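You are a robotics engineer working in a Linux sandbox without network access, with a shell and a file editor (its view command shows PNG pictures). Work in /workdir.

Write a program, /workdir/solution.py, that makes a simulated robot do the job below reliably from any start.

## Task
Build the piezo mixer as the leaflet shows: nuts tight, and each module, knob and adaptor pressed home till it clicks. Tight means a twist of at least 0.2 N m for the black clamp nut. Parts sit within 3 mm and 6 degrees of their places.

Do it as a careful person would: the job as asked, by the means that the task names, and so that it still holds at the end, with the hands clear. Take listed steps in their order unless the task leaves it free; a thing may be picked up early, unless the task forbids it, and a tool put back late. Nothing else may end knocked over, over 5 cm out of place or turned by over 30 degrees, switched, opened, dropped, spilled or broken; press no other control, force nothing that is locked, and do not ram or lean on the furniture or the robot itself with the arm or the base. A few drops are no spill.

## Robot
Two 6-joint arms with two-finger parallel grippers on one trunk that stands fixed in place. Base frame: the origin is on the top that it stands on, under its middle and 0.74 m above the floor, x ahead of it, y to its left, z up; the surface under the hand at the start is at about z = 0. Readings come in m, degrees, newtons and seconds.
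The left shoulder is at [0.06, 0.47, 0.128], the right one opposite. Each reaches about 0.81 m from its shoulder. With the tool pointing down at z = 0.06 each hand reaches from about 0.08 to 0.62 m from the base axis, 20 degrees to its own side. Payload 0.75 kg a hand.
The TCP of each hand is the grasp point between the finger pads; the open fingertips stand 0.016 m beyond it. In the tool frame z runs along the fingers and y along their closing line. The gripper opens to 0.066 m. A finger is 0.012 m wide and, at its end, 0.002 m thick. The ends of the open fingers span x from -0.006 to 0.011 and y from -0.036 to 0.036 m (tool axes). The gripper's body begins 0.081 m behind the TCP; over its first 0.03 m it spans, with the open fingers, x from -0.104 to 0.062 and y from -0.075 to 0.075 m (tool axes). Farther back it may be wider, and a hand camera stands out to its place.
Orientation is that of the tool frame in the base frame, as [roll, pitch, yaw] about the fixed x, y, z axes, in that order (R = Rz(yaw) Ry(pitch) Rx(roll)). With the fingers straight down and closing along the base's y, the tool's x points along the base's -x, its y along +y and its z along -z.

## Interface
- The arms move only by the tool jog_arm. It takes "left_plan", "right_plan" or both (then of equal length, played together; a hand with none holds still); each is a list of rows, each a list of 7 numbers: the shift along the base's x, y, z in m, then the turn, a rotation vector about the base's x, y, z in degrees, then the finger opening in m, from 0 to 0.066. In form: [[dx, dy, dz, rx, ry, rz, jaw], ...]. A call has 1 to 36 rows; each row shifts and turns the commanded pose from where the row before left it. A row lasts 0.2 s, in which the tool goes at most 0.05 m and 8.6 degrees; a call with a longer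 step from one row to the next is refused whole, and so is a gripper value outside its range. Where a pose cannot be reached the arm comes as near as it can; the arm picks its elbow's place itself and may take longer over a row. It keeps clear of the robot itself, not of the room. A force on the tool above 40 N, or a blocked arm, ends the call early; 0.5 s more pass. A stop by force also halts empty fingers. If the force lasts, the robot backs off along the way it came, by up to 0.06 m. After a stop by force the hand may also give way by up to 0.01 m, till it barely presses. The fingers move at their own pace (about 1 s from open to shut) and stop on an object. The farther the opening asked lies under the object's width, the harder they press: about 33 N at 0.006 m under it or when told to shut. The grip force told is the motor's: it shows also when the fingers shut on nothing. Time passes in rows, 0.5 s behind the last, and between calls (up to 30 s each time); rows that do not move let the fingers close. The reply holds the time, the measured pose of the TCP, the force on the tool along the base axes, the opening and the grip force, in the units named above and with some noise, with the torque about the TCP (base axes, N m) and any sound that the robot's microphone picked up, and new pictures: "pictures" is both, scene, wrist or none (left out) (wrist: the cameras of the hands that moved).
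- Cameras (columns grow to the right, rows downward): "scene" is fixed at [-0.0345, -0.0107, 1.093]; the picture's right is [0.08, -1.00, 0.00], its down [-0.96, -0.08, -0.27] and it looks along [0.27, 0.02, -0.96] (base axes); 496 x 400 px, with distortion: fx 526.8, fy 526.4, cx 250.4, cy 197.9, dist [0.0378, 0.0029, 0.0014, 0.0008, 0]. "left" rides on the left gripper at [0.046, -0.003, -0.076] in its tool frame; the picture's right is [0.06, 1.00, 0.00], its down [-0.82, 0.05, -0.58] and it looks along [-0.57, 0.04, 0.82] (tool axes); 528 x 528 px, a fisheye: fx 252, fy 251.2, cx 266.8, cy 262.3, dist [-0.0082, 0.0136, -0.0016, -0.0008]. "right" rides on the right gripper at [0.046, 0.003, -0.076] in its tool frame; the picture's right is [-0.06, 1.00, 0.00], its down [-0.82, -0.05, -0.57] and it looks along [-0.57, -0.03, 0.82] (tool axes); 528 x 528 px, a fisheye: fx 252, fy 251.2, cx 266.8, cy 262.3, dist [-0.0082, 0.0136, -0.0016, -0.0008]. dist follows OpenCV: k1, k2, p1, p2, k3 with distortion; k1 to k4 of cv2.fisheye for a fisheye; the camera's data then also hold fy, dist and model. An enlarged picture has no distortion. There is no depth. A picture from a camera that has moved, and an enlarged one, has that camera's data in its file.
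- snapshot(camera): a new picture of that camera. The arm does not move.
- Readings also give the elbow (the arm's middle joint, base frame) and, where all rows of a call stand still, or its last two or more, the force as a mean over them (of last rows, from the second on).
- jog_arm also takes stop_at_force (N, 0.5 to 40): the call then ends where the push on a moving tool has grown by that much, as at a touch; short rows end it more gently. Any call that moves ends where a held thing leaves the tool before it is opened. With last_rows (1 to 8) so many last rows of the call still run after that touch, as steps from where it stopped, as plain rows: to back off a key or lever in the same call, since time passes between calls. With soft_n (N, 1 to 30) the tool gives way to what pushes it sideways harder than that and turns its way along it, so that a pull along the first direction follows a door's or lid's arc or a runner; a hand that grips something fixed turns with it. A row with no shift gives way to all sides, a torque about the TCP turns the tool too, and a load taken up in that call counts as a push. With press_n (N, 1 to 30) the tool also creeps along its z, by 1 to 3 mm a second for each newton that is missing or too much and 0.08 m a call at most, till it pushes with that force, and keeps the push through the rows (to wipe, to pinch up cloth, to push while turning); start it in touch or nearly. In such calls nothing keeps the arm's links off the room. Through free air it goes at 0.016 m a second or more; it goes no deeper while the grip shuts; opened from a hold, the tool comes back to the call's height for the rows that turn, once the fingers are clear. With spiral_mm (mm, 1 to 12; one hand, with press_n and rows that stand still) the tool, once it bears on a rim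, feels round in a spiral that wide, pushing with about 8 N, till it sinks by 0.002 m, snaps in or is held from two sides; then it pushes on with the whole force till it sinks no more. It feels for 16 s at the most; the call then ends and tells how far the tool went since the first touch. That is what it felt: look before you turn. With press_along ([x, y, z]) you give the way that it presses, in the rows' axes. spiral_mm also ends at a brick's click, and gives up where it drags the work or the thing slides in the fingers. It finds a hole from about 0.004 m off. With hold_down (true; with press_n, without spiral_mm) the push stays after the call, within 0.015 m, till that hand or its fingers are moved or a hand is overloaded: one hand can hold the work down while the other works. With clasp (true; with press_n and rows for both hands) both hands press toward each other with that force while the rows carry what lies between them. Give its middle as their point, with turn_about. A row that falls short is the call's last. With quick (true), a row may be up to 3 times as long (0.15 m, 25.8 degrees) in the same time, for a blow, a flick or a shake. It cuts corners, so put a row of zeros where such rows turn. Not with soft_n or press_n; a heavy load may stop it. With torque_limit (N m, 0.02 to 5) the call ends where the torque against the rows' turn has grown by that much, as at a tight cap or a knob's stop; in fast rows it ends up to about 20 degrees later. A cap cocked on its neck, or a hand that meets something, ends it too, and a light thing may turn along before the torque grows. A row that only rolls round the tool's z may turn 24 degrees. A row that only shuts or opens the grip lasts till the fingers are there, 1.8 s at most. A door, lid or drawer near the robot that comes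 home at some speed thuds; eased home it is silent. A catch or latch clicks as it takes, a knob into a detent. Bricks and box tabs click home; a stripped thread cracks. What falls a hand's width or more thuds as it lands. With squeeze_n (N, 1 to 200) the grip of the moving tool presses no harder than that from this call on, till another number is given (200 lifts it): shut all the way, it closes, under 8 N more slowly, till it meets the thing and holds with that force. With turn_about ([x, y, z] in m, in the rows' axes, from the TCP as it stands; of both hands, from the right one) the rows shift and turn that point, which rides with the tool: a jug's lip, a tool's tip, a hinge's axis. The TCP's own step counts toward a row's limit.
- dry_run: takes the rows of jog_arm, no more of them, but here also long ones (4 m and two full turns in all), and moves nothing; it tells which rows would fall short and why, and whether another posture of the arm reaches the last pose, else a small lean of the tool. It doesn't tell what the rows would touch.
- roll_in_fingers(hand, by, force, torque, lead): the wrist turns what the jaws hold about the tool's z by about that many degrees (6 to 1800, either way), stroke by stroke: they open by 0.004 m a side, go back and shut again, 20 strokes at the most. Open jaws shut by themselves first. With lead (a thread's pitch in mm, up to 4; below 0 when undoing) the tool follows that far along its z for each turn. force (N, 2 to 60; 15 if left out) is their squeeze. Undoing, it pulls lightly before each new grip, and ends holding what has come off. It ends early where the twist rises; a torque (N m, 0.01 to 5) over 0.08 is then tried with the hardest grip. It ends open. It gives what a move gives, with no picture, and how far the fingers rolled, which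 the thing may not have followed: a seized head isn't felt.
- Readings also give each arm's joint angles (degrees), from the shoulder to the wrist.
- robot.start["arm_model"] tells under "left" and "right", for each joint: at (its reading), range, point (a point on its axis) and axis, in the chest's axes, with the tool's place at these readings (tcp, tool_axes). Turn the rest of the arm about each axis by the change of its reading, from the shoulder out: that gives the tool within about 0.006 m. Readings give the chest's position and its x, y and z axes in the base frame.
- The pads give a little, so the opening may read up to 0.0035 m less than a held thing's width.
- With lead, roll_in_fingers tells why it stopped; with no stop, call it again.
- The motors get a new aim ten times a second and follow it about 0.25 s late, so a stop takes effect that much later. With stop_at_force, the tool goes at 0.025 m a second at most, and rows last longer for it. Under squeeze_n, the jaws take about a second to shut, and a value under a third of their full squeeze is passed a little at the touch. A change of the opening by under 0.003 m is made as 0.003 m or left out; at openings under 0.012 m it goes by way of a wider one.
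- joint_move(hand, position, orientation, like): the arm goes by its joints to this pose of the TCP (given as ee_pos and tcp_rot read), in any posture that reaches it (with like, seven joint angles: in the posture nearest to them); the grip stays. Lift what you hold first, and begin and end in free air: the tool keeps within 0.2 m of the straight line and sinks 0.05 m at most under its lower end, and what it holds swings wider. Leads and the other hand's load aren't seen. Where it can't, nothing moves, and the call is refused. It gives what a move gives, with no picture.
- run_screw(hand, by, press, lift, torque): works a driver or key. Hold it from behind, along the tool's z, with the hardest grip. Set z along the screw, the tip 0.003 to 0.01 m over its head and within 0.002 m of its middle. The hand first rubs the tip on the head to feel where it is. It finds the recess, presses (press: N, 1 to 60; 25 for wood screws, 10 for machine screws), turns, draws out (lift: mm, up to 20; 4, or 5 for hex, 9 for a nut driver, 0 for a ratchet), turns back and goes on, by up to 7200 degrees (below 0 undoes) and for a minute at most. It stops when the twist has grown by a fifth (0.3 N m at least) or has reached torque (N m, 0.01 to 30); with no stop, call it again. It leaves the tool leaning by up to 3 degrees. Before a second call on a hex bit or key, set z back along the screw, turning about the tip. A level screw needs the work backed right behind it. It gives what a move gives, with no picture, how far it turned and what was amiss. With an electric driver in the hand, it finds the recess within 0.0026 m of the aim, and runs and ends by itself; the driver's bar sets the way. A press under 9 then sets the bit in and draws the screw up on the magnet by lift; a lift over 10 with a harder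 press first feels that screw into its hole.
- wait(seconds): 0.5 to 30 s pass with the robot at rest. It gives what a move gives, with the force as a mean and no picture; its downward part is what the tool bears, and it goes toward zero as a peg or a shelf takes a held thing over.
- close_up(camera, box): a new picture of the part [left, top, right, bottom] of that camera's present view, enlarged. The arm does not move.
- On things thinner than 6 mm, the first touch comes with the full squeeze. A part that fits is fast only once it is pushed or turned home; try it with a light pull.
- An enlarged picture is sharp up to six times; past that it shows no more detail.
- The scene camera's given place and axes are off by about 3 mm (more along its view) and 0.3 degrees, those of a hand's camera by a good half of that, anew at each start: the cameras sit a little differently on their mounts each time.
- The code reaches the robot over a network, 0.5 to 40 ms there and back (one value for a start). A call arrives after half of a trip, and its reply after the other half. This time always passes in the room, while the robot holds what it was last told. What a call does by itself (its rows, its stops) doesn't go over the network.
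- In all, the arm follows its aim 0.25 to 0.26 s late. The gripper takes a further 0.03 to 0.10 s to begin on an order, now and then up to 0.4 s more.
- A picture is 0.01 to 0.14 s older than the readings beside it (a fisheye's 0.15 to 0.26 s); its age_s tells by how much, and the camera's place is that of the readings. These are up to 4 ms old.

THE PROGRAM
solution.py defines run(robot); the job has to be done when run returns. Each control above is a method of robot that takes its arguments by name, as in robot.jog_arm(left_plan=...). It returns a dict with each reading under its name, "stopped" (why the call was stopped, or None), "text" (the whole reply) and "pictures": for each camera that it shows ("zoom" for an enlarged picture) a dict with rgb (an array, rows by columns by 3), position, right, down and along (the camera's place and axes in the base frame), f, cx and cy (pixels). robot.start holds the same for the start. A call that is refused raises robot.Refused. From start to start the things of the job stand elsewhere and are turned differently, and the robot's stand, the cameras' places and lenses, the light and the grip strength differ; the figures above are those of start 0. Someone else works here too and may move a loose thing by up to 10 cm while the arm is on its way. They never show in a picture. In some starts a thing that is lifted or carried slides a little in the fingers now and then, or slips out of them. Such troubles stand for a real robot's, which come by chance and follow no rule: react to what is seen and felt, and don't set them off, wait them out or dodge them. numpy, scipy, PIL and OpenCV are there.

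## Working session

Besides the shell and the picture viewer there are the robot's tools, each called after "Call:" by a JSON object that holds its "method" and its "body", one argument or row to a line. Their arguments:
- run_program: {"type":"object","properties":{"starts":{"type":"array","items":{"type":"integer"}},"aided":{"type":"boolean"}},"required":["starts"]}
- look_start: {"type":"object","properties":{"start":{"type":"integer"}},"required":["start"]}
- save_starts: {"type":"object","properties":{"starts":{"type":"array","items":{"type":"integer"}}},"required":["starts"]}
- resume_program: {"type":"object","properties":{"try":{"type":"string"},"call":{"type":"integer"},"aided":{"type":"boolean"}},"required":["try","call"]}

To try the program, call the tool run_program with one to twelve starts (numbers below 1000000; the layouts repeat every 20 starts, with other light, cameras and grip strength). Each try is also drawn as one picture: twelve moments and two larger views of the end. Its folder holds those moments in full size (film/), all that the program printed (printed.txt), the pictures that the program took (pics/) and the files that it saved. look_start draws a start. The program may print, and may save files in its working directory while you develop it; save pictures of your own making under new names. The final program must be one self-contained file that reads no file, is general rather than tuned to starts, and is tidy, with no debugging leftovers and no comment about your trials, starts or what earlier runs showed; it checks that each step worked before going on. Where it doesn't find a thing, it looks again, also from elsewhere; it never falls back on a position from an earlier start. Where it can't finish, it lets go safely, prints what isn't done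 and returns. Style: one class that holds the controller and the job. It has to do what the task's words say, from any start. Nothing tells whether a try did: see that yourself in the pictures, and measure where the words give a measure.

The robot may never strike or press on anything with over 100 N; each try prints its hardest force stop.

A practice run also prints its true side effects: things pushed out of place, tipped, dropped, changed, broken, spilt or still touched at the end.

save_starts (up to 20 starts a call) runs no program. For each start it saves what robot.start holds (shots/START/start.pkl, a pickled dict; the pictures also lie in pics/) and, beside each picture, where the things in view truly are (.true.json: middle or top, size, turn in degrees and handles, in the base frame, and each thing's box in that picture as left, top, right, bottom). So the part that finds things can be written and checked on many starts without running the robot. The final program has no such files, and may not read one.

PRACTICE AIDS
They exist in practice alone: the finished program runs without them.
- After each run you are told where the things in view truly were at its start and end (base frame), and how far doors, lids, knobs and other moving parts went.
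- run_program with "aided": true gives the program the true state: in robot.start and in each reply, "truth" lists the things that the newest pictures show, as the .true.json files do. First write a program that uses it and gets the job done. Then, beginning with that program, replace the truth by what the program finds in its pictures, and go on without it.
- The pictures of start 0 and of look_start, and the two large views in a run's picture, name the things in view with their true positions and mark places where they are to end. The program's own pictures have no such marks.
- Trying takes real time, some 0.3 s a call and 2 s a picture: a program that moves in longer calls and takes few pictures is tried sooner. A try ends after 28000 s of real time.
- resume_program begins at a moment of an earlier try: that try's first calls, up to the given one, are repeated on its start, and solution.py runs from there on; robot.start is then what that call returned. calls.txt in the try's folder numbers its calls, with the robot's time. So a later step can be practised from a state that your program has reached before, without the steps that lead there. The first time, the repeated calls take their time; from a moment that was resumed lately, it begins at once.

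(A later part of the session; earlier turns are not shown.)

```bash
cd /workdir; ls; wc -l src/*.py t_run.py harness.py
```

```text
__pycache__
data.py
dbg.py
dev.py
harness.py
kin.py
m.py
old
pics
runs
shots
solution.py
src
start0
t_data.py
t_mod.py
t_phys.py
t_push.py
t_run.py
tmp
  137 src/arm.py
  312 src/ctl.py
  422 src/geo.py
  327 src/job.py
  172 src/parts.py
  269 src/see.py
   75 t_run.py
   31 harness.py
 1745 total
```

```bash
cd /workdir; cat src/ctl.py
```

```text
from parts import *
#--
class Setback(Exception):
    """A step did not work out; the job goes on from what is then seen."""


class Control:
    def __init__(self, robot):
        self.robot = robot
        self.arms = {side: arm_of(robot.start, side) for side in ("left", "right")}
        self.console = self.mat = self.leaflet = self.rack = None
        self.built = CONSOLE   # the console with all that has been fitted to it
        self.parts = []        # the loose parts that have been found
        self.unfilled = {kind.name: dict(kind.seats) for kind in STEPS}
        self.clicked = False
        self.setbacks = 0      # since a part last went home
        self.attempt = None    # the arm and the pose at which it is about to work
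        self.failures = []     # the attempts that went wrong
        self.last_seen = None  # where a part went missing
        self.examined = []

    # ------------------------------------------------------------ what stands where

    def things(self, but=None):
        """Shape and pose of all that is known to stand on the table."""
        fixtures = [(self.built, self.console), (RACK, self.rack), (MAT, self.mat), (WALLS, self.mat),
                    (LEAFLET, self.leaflet), (POLE, pose()),
                    *((ARM_BASE, pose(arm.shoulder * (1, 1, 0))) for arm in self.arms.values())]
        return [(solid, frame) for solid, frame in fixtures if frame is not None] + self.loose(but)

    def loose(self, but=None):
        return [(part.kind.shape, part.pose) for part in self.parts if part is not but]

    def lose(self, part):
        """Forget a part that is no longer where it was known to be."""
        self.parts = [other for other in self.parts if other is not part]
        self.last_seen = part.pose[:3, 3]

    def room(self, arm, tool, things, jaw=None):
        """How much room the hand, its load and the forearm have at a pose."""
        hand = hand_balls(round(jaw or (arm.gap if arm.held else arm.jaw)))
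        _, elbow, wrist, _ = links(arm, joints(arm, tool))
        balls = [np.column_stack([carry(tool, hand[:, :3]), hand[:, 3]]),
                 np.column_stack([np.linspace(wrist[:3, 3], elbow[:3, 3], 8), [50] * 7 + [105]])]
        if arm.held and not jaw:
            points = carry(tool @ inverse(arm.hold), arm.held.kind.rough.edges[:, :3])
            balls.append(np.column_stack([points, np.zeros(len(points))]))
        balls = np.vstack(balls)
        return clearance(balls, things, min(30, (balls[:, 2] - balls[:, 3]).min()))

    # ------------------------------------------------------------ moving

    def call(self, control, **arguments):
        try:
            reply = getattr(self.robot, control)(**arguments)
        except self.robot.Refused as refusal:
            raise Setback(f"the robot refused a call: {refusal}") from None
        for side, arm in self.arms.items():
            if side + "_ee_pos" in reply:
                arm.read = read_pose(reply, side)
                arm.pose = true_pose(arm, arm.read, arm.error)
                arm.gap = 1000 * reply[side + "_finger_gap"]
                arm.force = np.array(reply[side + "_force"])
                arm.twist = reply[side + "_torque"][2]
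                if arm.held:
                    arm.held.pose = arm.pose @ inverse(arm.hold)
        self.clicked |= "snap" in reply["text"] or "click" in reply["text"]
        return reply

    def send(self, arm, aims, swing=8.3, **options):
        """Run the commanded pose through a list of poses; tells whether a stop that was asked for has ended it."""
        aims = [arm.aim] + [aim for start, end in zip([arm.aim, *aims], aims) for aim in between(start, end, 48, swing)]
        for first in range(0, len(aims) - 1, 36):
            batch = aims[first:first + 37]
            rows = [[*((end - start)[:3, 3] / 1000).tolist(), *turn_of(end @ inverse(start)).tolist(), arm.jaw / 1000]
                    for start, end in zip(batch, batch[1:])]
            reply = self.call("jog_arm", **{arm.side + "_plan": rows}, **options)
            arm.aim = batch[-1]
            trouble = reply["stopped"] or "out of reach" in reply["text"] and "out of reach"
            if trouble or "is now the measured one" in reply["text"]:
                rebase(arm)
            if arm.held and (arm.gap < arm.held.width - 5 or "left the tool" in str(trouble)):
                part, arm.held, self.attempt = arm.held, None, None
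                self.lose(part)
                raise Setback(f"the {part.kind.name} slipped out of the {arm.side} hand")
            if trouble and ("spiral_mm" in options or "torque_limit" in options and "torque" in trouble):
                return True
            if trouble:
                raise Setback(f"the {arm.side} hand stopped: {trouble}")
        return False

    def follow(self, arm, path):
        """Lead the joints along a path. Where one turns back, its friction is taken up first."""
        aims = []
        for q in np.clip(path, arm.low - 5, arm.high + 5) - arm.error[:6]:
            before, arm.way = arm.way, np.clip(arm.way + (q - arm.meant) / FINEST, -1, 1)
            if np.abs(arm.way - before)[1:3].max() > 1:
                aims.append(command(arm))
            arm.meant = q
            aims.append(command(arm))
        self.send(arm, aims + aims[-1:])

    def learn(self, arm, gain):
        arm.bias = arm.bias + gain * shortfall(arm.read, links(arm, arm.meant)[3])

    def glide(self, arm, goal, pace=12.0):
        """Move straight to a pose."""
        self.follow(arm, [joints(arm, step) for step in between(intended(arm), goal, pace, 5)])

    def settle(self, arm, goal, within, tries=6):
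        """Come down on a pose, each time with the same run-up, until the hand rests close enough to it."""
        q = joints(arm, goal)
        for attempt in range(tries):
            if attempt:
                self.learn(arm, max(1 / attempt, 0.5))
            self.follow(arm, [joints(arm, step) for step in between(intended(arm), links(arm, q + RUN_UP)[3], 10, 5)]
                        + [q + RUN_UP * share for share in (1, 0.8, 0.6, 0.4, 0.2, 0)])
            miss = shortfall(arm.pose, goal)
            self.log('settle', None, attempt, miss)
            if np.hypot(*miss[:2]) < within * (1 + 0.1 * attempt) and abs(miss[2]) < 1.2 and np.abs(miss[3:]).max() < 0.7:
                return

    def roll(self, arm, by, pace=20.0, **options):
        """Turn the last joint alone; tells whether the twist has stopped it."""
        arm.meant = arm.meant + by * np.eye(6)[5]
        return self.send(arm, [arm.aim @ pose(turn=by * third / 3 * Z) for third in (1, 2, 3)], pace, **options)

    def lower(self, arm, depth, pace=3.0):
        """Sink by up to some depth, a step at a time; tells whether something has stopped the hand."""
        start, force = intended(arm), arm.force[2]
        head_start = (arm.pose - start)[2, 3]
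        for step in between(start, shifted(start, -depth * Z), pace, 5):
            self.glide(arm, step, 1.6)
            lag = (arm.pose - step)[2, 3] - head_start
            self.log('lower', None, round(lag, 1), arm)
            if lag > 4.5 or arm.force[2] - force > 5:
                return True
        return False

    def bear(self, arm, effort):
        """Exert a force from the height that the hand is at; the softness of the joints meters it."""
        here = shifted(intended(arm), (arm.pose - intended(arm))[2, 3] * Z)
        arm.meant, arm.way = joints(arm, here) - arm.error[:6], np.array([0, 1, 1, 0, -1, 0])
        aim = command(arm, leverage(arm, joints(arm, here), here[:3, 3] - 15 * Z) @ effort / STIFFNESS)
        self.send(arm, [*between(arm.aim, aim, 4, 0.7), aim])

    def push(self, arm, most):
        """Push straight down, harder and harder, until it clicks or the force is at its most; then ease off."""
        effort = -4 * Z
        while effort[2] > -most - 15 and arm.force[2] < most and not self.clicked:
            effort += np.r_[0.4 * arm.force[:2], -min(4, most + 1 - arm.force[2])]
            self.bear(arm, effort)
            self.log('push', None, effort, arm)
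        if self.clicked:
            self.bear(arm, effort)
            self.log('push', None, effort, arm)
        self.bear(arm, effort + np.r_[0.4 * arm.force[:2], max(arm.force[2] - 3, 0)])
        self.log('eased', None, effort, arm)

    def route(self, arm, goal):
        """A joint path to a pose that keeps clear of everything, rising and drawing in as far as it has to."""
        if slack(arm, goal) < -2:
            raise Setback(f"the {arm.side} hand cannot reach that far")
        things = self.things(arm.held)
        ends = [arm.pose, goal]
        tight = [min(self.room(arm, end, things) - 3, 20) for end in ends]
        best = -18, None
        for rise, draw in ((0, 0), (40, 0), (40, 25), (90, 0), (90, 50), (10, 60), (60, 120), (140, 100), (10, 150),
                           (100, 220), (200, 200)):
            bends = [shifted(end, rise * Z - unit((end[:3, 3] - arm.shoulder) * (1, 1, 0))
                             * np.clip(np.hypot(*(end[:2, 3] - arm.shoulder[:2])) - 260, 0, draw)) for end in ends]
            if best[0] >= 0 or rise and min(slack(arm, bend) for bend in bends) < -3:
                continue
            stops = [joints(arm, stop) for stop in (ends[0], *bends, ends[1])]
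            path = np.vstack([np.linspace(a, b, 1 + int(np.ceil(np.abs(b - a) @ STRIDE)))[1:]
                              for a, b in zip(stops, stops[1:])])
            spare = 0
            for tool in (links(arm, q)[3] for q in path):
                if spare > best[0]:
                    room = self.room(arm, tool, things)
                    wanted = min(20, *(least + 0.15 * np.linalg.norm((tool - end)[:3, 3]) for least, end in zip(tight, ends)))
                    spare = min(spare, room - wanted if room > min(*tight, 4) else -np.inf)
            if spare > best[0]:
                best = spare, path
        if best[1] is None:
            raise Setback(f"the {arm.side} hand has no free way")
        return best[1]

    def travel(self, arm, goal):
        """Take a hand through free air to a pose, after parking the other one."""
        for other in self.arms.values():
            if other is not arm and not other.parked:
                self.park(other)
        arm.parked = False
        self.follow(arm, self.route(arm, goal))
        self.log('travel', None, shortfall(arm.pose, goal))
        self.learn(arm, 0.6)

    def park(self, arm):
        self.follow(arm, self.route(arm, hand_pose(arm.shoulder + (220, -60 * arm.sign, 110), -15 * arm.sign)))
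        arm.parked = True

    def set_jaw(self, arm, opening, **options):
        arm.jaw = float(np.clip(opening, 0, OPEN))
        self.send(arm, [arm.aim], **options)

    # ------------------------------------------------------------ pictures

    def picture(self, arm, points=None, margin=1.15):
        """A picture from a hand's camera: all of it, or enlarged around some points."""
        if points is None:
            view = view_of(self.call("snapshot", camera=arm.side)["pictures"][arm.side])
        else:
            size = arm.lens.size
            pixels = project(arm.lens, carry(inverse(arm.pose @ arm.mount), points))
            low, high = np.clip([pixels.min(axis=0), pixels.max(axis=0)], 0, size)
            half = size / 2 * np.clip((margin * (high - low) / size).max(), 1 / 6, 0.6)
            middle = np.clip((low + high) / 2, half, size - half)
            box = np.round(np.r_[middle - half, middle + half]).astype(int).tolist()
            view = view_of(self.call("close_up", camera=arm.side, box=box)["pictures"]["zoom"])
        view.given = view.pose
        view.pose = true_camera(arm, arm.read, view.given, arm.error)
        view.others = [(finger_shape(arm.gap), arm.pose)]
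        return view

    def view_from_above(self, arm, target, away, yaw=0.0, lean=0.0, ahead=0.0):
        """Bring a hand's camera over a point, tipping the hand as far as reach and room require.

        ahead is the angle by which the point lies off the fingers' direction, toward the picture's middle.
        """
        across = np.cross(unit((target - arm.shoulder) * (1, 1, 0)), Z)
        for tip, nearer in sorted(itertools.product((0, 6, 12, 18, 24, 32, -10, -20), (1, 0.85)),
                                  key=lambda way: abs(way[0]) - 100 * way[1]):
            tool = pose(turn=tip * across) @ hand_pose((0, 0, 0), yaw, lean)
            sight = (tool @ pose(turn=-ahead * Y))[:3, 2]
            tool = shifted(tool, target - away * nearer * sight - (tool @ arm.mount)[:3, 3])
            if slack(arm, tool) > 4 and self.room(arm, tool, self.things(arm.held)) > 20:
                self.travel(arm, tool)
                return True
        return False

    def search(self, view, solid, guesses, reach, spread, others=(), keep=6):
        """Slide a shape over a picture from each guess, by up to reach mm, and fit it at the best places."""
        back = inverse(view.pose)
        others = [*view.others, *others]
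        pixels = reach * view.focal[0] / np.linalg.norm((back @ guesses[0])[:3, 3])
        shrink = max(1, round(pixels / 16))
        found = [(score, view.pose @ frame, guess) for guess in guesses for score, frame in slide_edges(
            view, solid, back @ guess, [(s, back @ f) for s, f in others], pixels, shrink)]
        found.sort(key=lambda item: -item[0])
        reaches = np.geomspace(2 + 3 * shrink, 2, 7)
        return best_of(*(fit_edges([(view, others)], solid, level(view, frame, guess), spread, reaches, guess)
                         for _, frame, guess in found[:keep]))

    def solve_arms(self):
        """The joint offsets and the console's pose that explain best where the cameras saw the console."""
        arms = list(self.arms.values())
        sigma = np.r_[np.tile([1, 1, 1, 3, 2, 3, 1.7, 1.7, 1.7, 0.2, 0.2, 0.2], 2), 50, 50, 0.3, 0.05, 0.05, 10]
        guess = pose((*self.console[:2, 3], CONSOLE_TOP), heading(self.console[:3, 0]) * Z)

        def residuals(x):
            console = guess @ pose(x[24:27], x[27:])
            misses = [offset(true_camera(arm, read, read, x[12 * i:12 * i + 12]), console @ tool)
                      / np.repeat([0.4, 0.13], 3) for i, arm in enumerate(arms) for read, tool in arm.fixes]
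            return np.concatenate([x / sigma, *(miss / (1 + miss @ miss / 40) ** 0.25 for miss in misses)])

        x = least_squares(residuals, np.r_[arms[0].error, arms[1].error, np.zeros(6)], x_scale=sigma, max_nfev=10).x
        self.console = guess @ pose(x[24:27], x[27:])
        for i, arm in enumerate(arms):
            arm.error = x[12 * i:12 * i + 12]
            arm.pose = true_pose(arm, arm.read, arm.error)

    def sure(self, fit, least=0.55):
        """Whether a fit is good enough. After setbacks less is asked, as the light may hide some edges."""
        return fit.share > least - 0.03 * min(self.setbacks, 5)

    def find_console(self, arm):
        """Look for the console all over the middle of the table."""
        best = NO_FIT
        for x, y in ((320, 50), (260, 120), (380, 120)):
            self.view_from_above(arm, np.array([x, y * arm.sign, CONSOLE_TOP]), 290, -15 * arm.sign)
            guesses = [pose((x + dx, dy, CONSOLE_TOP), yaw * Z)
                       for dx in (0, -70, 70) for dy in (0, -80, 80) for yaw in range(-30, 31, 5)]
            fit = self.search(self.picture(arm), self.built, guesses, 45, [60, 60, 15, 5, 5, 6], self.loose(), 10)
            best = max(best, fit, key=lambda fit: fit.share)
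            if best.share > 0.7:
                break
        if not self.sure(best, 0.5):
            raise Setback("the console is not to be seen")
        return best.pose

    def calibrate(self, arm):
        """Learn where a hand truly is by looking at the console from several sides."""
        self.console = self.find_console(arm)
        for yaw, lean, y, away in ((0, 10, 40, 240), (-110, -10, 40, 190), (-20, 28, 70, 180), (80, 10, 50, 180),
                                   (130, 22, 70, 180), (-30, -18, 0, 180), (-70, 15, 80, 170), (30, 0, 90, 170)):
            target = carry(self.console, (-10, y * arm.sign, 0))
            if len(arm.fixes) >= 6 or not self.view_from_above(arm, target, away, yaw * arm.sign, lean):
                continue
            view = self.picture(arm, target + [(x, y, 0) for x in (-65, 70) for y in (-80, 80)], 1.0)
            fit = self.search(view, self.built, [self.console @ pose(turn=turn * Z) for turn in (0, -2, 2)], 16,
                              [20] * 3 + [8] * 3)
            self.log('cal', view, fit)
            if fit.share > 0.7:
                arm.fixes.append((arm.read, inverse(fit.pose) @ view.pose @ inverse(view.given) @ arm.read))
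                self.solve_arms()
                self.mat = self.console @ pose((-10, 0, MAT_TOP - CONSOLE_TOP))
                self.leaflet = self.mat @ pose((172, 0, -MAT_TOP), 25 * Y)
        if len(arm.fixes) < 4:
            raise Setback(f"the {arm.side} camera did not see the console well enough")

    def log(self, *a): pass
```

```bash
cd /workdir; cat src/job.py
```

```text
from see import *
#--
class Job(Seeing):

    # ------------------------------------------------------------ planning

    def seat_for(self, part):
        """The name of the empty seat that a part belongs in, if there is one."""
        seats = self.unfilled[part.kind.name]
        if part.kind.painted:
            return colour_of(part.tint) if colour_of(part.tint) in seats else None
        return min(seats, key=lambda name: np.linalg.norm((self.console @ seats[name] - part.pose)[:2, 3]), default=None)

    def needed(self, kind):
        return [part for part in self.parts if part.kind is kind and self.seat_for(part)]

    def lacking(self, kind):
        """Whether no part is known for one of the empty seats."""
        found = self.needed(kind)
        return len({self.seat_for(part) for part in found} if kind.painted else found) < len(self.unfilled[kind.name])

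    def entered(self, part):
        """Whether a part already sits in or on its seat."""
        if not self.seat_for(part):
            return False
        miss = offset(self.console @ part.kind.seats[self.seat_for(part)], part.pose)
        return (np.hypot(*miss[:2]) < 3.5 and -4 < miss[2] < part.kind.entry - 2
                and angle_between(part.pose[:3, 2], Z) < 12)

    def spots(self):
        """Level places at which a part may be set down."""
        on_mat = [(x, y * side, 0) for side in (1, -1) for x, y in (
            (-112, 125), (-112, 170), (-112, 225), (-50, 180), (-50, 250), (15, 190), (15, 260), (80, 200), (80, 270))]
        on_table = [(-215, y, -MAT_TOP) for y in (0, 50, -50, 110, -110, 180, -180)]
        return carry(self.mat, on_mat + on_table)

    def opening(self, arm, tool, width, things):
        """The room that the fingers have on their way to and from a grip, and the opening that leaves them most."""
        best = -np.inf, OPEN
        nears = tool, shifted(tool, 25 * Z), *(tool @ pose(-back * Z) for back in (12, 28, APPROACH))
        for spare in SPARES:
            if best[0] < spare / 2:
                best = max(best, (min(spare / 2, *(self.room(arm, near, things, width + spare) for near in nears)), width + spare))
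        return best

    def plan(self, part):
        """The first move on the cheapest way of a part to its seat, by way of other resting places if need be.

        Costs are kept for each rest, spin of the part, arm and grip. They begin as a matter of reach;
        room is checked only for those that the cheapest way would use, until one way has passed.
        """
        kind, arms, things = part.kind, list(self.arms.values()), self.things(part)
        if kind.round:
            part.pose = part.pose @ pose(turn=(heading(part.pose[2, :2]) - 90) * Z)
        holder = next((arm for arm in arms if arm.held is part), None)
        holds, widths = kind.holds, kind.widths
        if holder:
            holder.hold = inverse(part.pose) @ holder.pose
            holds, widths = np.array([holder.hold, *holds]), [part.width, *widths]
        seat = self.seat_for(part)
        rests = np.array([part.pose, self.console @ kind.seats[seat] if seat else part.pose,
                          *(shifted(rest, spot) for spot in self.spots() for rest in kind.rests)])
        tools = rests[:, None, None] @ kind.spins[:, None] @ holds
        cost = np.stack([strain(arm, tools) for arm in arms], axis=2)
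        cost[1] += ((tilt_of(tools[1]) / (1 if kind is NUT else 8)) ** 2)[:, None]
        cost[2:] += np.where(rests[2:, 2, 2] > 0.9, 0, 5)[:, None, None, None]
        for arm, tool in self.failures:
            alike = np.abs(tools - tool)
            cost[:, :, int(arm is arms[1])] += 15 * ((alike[..., :3, 3] < 15).all(axis=-1)
                                                     & (alike[..., :3, :3] < 0.4).all(axis=(-1, -2)))
        cramp = np.zeros(cost.shape)
        for grip, width in enumerate(widths):
            balls, rows = hand_balls(round(width + SPARES[0])), (kind.rests[:, None] @ kind.spins @ holds[grip])[..., 2, :]
            over_ground = (rows[..., :3] @ balls[:, :3].T + rows[..., 3:] - balls[:, 3]).min(axis=2)
            cramp[2:, :, :, grip] = np.tile(cramp_of(over_ground), (len(self.spots()), 1))[..., None]
        cost += cramp
        checked = np.zeros(cost.shape, bool)
        if holder:
            cost[0] = np.inf
            cost[0, 0, int(holder is arms[1]), 0], checked[0] = 0, True
            cost[1, :, :, 0] += 0 if seat and part.misses < 2 else np.inf
        for _ in range(600):
            way = cheapest_way(cost.min(axis=1).reshape(len(rests), -1), 12)
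            if not way:
                return None
            total, ends = way
            ends = [(rest, cost[rest, :, hold // len(holds), hold % len(holds)].argmin(), *divmod(hold, len(holds)))
                    for rest, hold in ends]
            end = next((end for end in ends if not checked[end]), None)
            if end is None:
                (_, spin, side, grip), (rest, last_spin, _, _) = ends[:2]
                return SimpleNamespace(cost=total, arm=arms[side], hold=kind.spins[spin] @ holds[grip], width=widths[grip],
                                       goal=rests[rest] @ kind.spins[last_spin], seat=seat if rest == 1 else None)
            rest, spin, side, grip = end
            checked[end] = True
            outline = carry(rests[rest], kind.rough.edges[:, :3])
            if rest > 1 and clearance(np.column_stack([outline, np.zeros(len(outline))]),
                                      [thing for thing in things if thing[0] is not MAT]) < 14:
                cost[rest] = np.inf
                continue
            room, _ = self.opening(arms[side], tools[rest, spin, grip], widths[grip], things)
            cost[end] += max(cramp_of(room) - cramp[end] - 0.2, 0)
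        return None

    # ------------------------------------------------------------ handling

    def choose(self, kind):
        """The part of a kind that is easiest to fit next, and its first move."""
        if self.lacking(kind) and (self.last_seen is not None or not self.needed(kind)):
            self.hunt(kind)
        if not self.needed(kind):
            raise Setback(f"no {kind.name} is to be found")
        moves = [(move, part) for part in self.needed(kind) for move in [self.plan(part)] if move]
        if not moves:
            for part in self.needed(kind):
                self.lose(part)
            raise Setback(f"no hand can get at a {kind.name}")
        return min(moves, key=lambda item: item[0].cost - 100 * self.entered(item[1]))

    def take(self, kind):
        """Grip a part; it is lifted unless it already sits at its seat."""
        move, part = self.choose(kind)
        arm = move.arm
        self.log('move', None, move, part)
        self.attempt = arm, part.pose @ move.hold
        self.set_jaw(arm, self.opening(arm, part.pose @ move.hold, move.width, self.things(part))[1])
        self.travel(arm, part.pose @ move.hold @ pose(-APPROACH * Z))
        views = self.details(arm, kind, part.pose)
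        fit = self.fit_near(views, part)
        self.log('near', views[-1], fit, part)
        if not self.sure(fit):
            self.lose(part)
            raise Setback(f"the {kind.name} is not where it had been")
        part.pose = fit.pose
        self.note_colour(part, views[-1], part.pose)
        tool = part.pose @ move.hold
        self.settle(arm, tool @ pose(-18 * Z), 0.8, 4)
        self.glide(arm, tool, 3)
        self.log('at', None, offset(tool, arm.pose), arm)
        if offset(arm.pose, tool)[2] > 3 and arm.force[2] > 8:
            self.lose(part)
            raise Setback(f"the fingers met something on their way to the {kind.name}")
        self.set_jaw(arm, 0)
        self.log('shut', None, offset(tool, arm.pose), arm)
        if not -4 < arm.gap - move.width < 2:
            raise Setback(f"the fingers did not close on the {kind.name}")
        grasped = inverse(arm.pose) @ part.pose
        off_centre = carry(grasped, carry(move.hold, (2.5, 0, 11)))[1]
        arm.held, arm.hold = part, inverse(shifted(grasped, -off_centre * Y))
        part.width, part.misses = move.width, 0
        if not self.entered(part) or part.pushes % 3 == 2 and kind is not NUT:
            part.fast = False
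            self.glide(arm, shifted(arm.pose, LIFT * Z), 5)
            self.check_hold(arm)
        return arm

    def release(self, arm):
        """Open the fingers and draw them back."""
        part, arm.held = arm.held, None
        self.set_jaw(arm, self.opening(arm, arm.pose, part.width, self.things(part))[1])
        self.glide(arm, arm.pose @ pose(-APPROACH * Z), 6)

    def set_down(self, arm, depth):
        """Lower the held part until something bears it, and let go."""
        self.lower(arm, depth)
        self.bear(arm, np.zeros(3))
        self.log('down', None, arm.held.pose[:3, 3], arm)
        self.release(arm)

    def deliver(self, arm):
        """Take the held part to its seat, or to a place from where it can be gripped better."""
        part, kind = arm.held, arm.held.kind
        if self.entered(part):
            return self.send_home(arm, self.seat_for(part))
        move = self.plan(part)
        if not move:
            raise Setback(f"there is no place for the {kind.name}")
        self.log('move', None, move, part)
        self.attempt = arm, move.goal @ arm.hold
        self.travel(arm, shifted(move.goal, LIFT * Z) @ arm.hold)
        slide = self.check_hold(arm)
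        if slide is None and move.seat:
            part.misses += 1
            raise Setback(f"the {kind.name} is not to be seen in the fingers")
        if slide and slide > 3:
            return None
        if not move.seat:
            self.settle(arm, shifted(move.goal, 12 * Z) @ arm.hold, 2, 2)
            return self.set_down(arm, 27)
        if self.seat_for(part) == move.seat or not kind.painted:
            self.check_console(arm, kind.seats[move.seat])
            self.enter(arm, move)
            self.send_home(arm, move.seat)

    def enter(self, arm, move):
        """Lower the held part into the mouth of its seat."""
        part, kind = arm.held, arm.held.kind
        seat = kind.seats[move.seat]
        spin = min(kind.spins, key=lambda spin: np.abs(offset(self.console @ seat @ spin, move.goal)[3:]).sum())
        over = lambda height: self.console @ seat @ pose(height * Z) @ spin @ arm.hold
        height = lambda: offset(self.console @ seat, part.pose)[2]
        self.settle(arm, over(kind.entry + 10), 1, 2)
        self.check_hold(arm)
        self.check_console(arm, seat)
        self.settle(arm, over(kind.entry + 3.5), 0.35, 8)
        self.log('over', None, offset(over(kind.entry + 3.5), arm.pose), arm)
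        self.clicked = False
        self.glide(arm, over(kind.entry - 5.5), 1.5)
        self.log('in', None, offset(over(kind.entry - 5.5), arm.pose), arm)
        if height() > kind.entry - 2.5:
            self.send(arm, [arm.aim] * 8, press_n=9, press_along=[0, 0, -1], spiral_mm=3)
            self.log('spiral', None, offset(over(0), arm.pose), arm)
        part.fast = self.clicked
        if height() > kind.entry - 2.5 and not part.fast:
            part.misses += 1
            self.glide(arm, over(LIFT), 5)
            raise Setback(f"the {kind.name} did not go in")
        if height() > 12:
            self.glide(arm, shifted(intended(arm), (11 - height()) * Z), 2)
            self.log('deep', None, offset(over(11), arm.pose), arm)

    def tighten(self, arm, seat):
        """Run the held nut down its stud; tells whether it came tight twice over."""
        self.lower(arm, 12)
        self.bear(arm, np.zeros(3))
        stud = self.console @ seat
        tool = pose(carry(stud, (0, 0, 21)), stud[:3, :3]) @ hand_pose((0, 0, 0), heading(-arm.pose[:3, 0] @ stud[:3, :3]))
        tight = 0
        for _ in range(12):
            self.set_jaw(arm, 40)
            self.settle(arm, tool, 1, 2)
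            self.log('ready', None, offset(tool, arm.pose), arm)
            reply = self.call("roll_in_fingers", hand=arm.side, by=540, lead=1.5, force=15, torque=TWIST)
            rebase(arm)
            self.log('roll', None, offset(tool, arm.pose), reply["text"].split("fingers rolled")[-1].replace("\n", " "), arm)
            tight = tight + 1 if "twist" in str(reply["stopped"]) else 0
            if tight == 2:
                break
        arm.held.pose = stud
        arm.hold = inverse(stud) @ arm.pose
        return tight == 2

    def send_home(self, arm, name):
        """Press, lay or screw the held part home, let go of it and see whether it sits right."""
        part, kind = arm.held, arm.held.kind
        seat = kind.seats[name]
        part.pushes += 1
        if kind is NUT:
            part.fast = self.tighten(arm, seat)
        elif kind is BAR:
            self.lower(arm, 20)
            self.bear(arm, np.zeros(3))
            part.fast = offset(self.console @ seat, part.pose)[2] < 3
        else:
            self.clicked = part.fast
            try:
                self.push(arm, PUSH)
            finally:
                part.fast = self.clicked
        self.log('home', None, offset(self.console @ seat, part.pose), arm, part.fast)
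        self.release(arm)
        self.check_console(arm, seat)
        views = self.details(arm, kind, part.pose)
        fit = self.fit_in_socket(views, kind, self.console @ seat, part)
        miss = offset(self.console @ seat, fit.pose)
        self.log('seated', views[-1], fit, part, miss, part.tint)
        if self.sure(fit):
            part.pose = fit.pose
            home = miss[2] < 2.5 if part.fast else miss[2] < 1 and part.pushes > 1 and kind is not NUT
        else:
            home = part.fast
        if not home:
            raise Setback(f"the {kind.name} is not quite home")
        self.built = joined(self.built, moved(kind.rough, seat[:3, 3]))
        self.parts = [other for other in self.parts if other is not part]
        del self.unfilled[kind.name][name]
        self.setbacks, self.failures = 0, []

    def recover(self):
        """Get a hand that has met trouble back into free air."""
        for arm in self.arms.values():
            if arm.parked or arm.held and self.entered(arm.held):
                continue
            if not arm.held:
                self.set_jaw(arm, max(arm.jaw, arm.gap + SPARES[1]))
            if self.room(arm, arm.pose, self.things(arm.held)) < 15 or np.linalg.norm(arm.force) > 15:
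                self.glide(arm, shifted(arm.pose, LIFT * Z) if arm.held else arm.pose @ pose(-APPROACH * Z), 6)

    def step(self, kind):
        """Fit all parts of one kind."""
        troubled = False
        for _ in range(8 * len(kind.seats) + 20):
            if not self.unfilled[kind.name] or self.setbacks > 12:
                break
            try:
                if troubled:
                    self.recover()
                troubled, self.attempt = False, None
                self.deliver(next((arm for arm in self.arms.values() if arm.held), None) or self.take(kind))
            except Setback as setback:
                print(f"Trying again: {setback}.")
                troubled = True
                self.setbacks += 1
                self.failures += [self.attempt] if self.attempt else []
        if self.unfilled[kind.name]:
            raise Setback(f"a {kind.name} would not go on")

    def withdraw(self, arm):
        """Put down what a hand still holds and take it out of the way."""
        try:
            if arm.held:
                self.set_down(arm, 0 if self.entered(arm.held) else arm.held.pose[2, 3] + 10)
            self.park(arm)
        except Setback as setback:
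            print(f"The {arm.side} hand stays where it is: {setback}.")

    def run(self):
        try:
            self.survey()
            for kind in STEPS:
                self.step(kind)
        except Setback as setback:
            print(f"Giving up: {setback}.")
        for arm in sorted(self.arms.values(), key=lambda arm: arm.parked):
            self.withdraw(arm)
        undone = [f"{kind} ({', '.join(seats)})" for kind, seats in self.unfilled.items() if seats]
        print("Not done: " + "; ".join(undone) if undone else "The mixer is built.")
```

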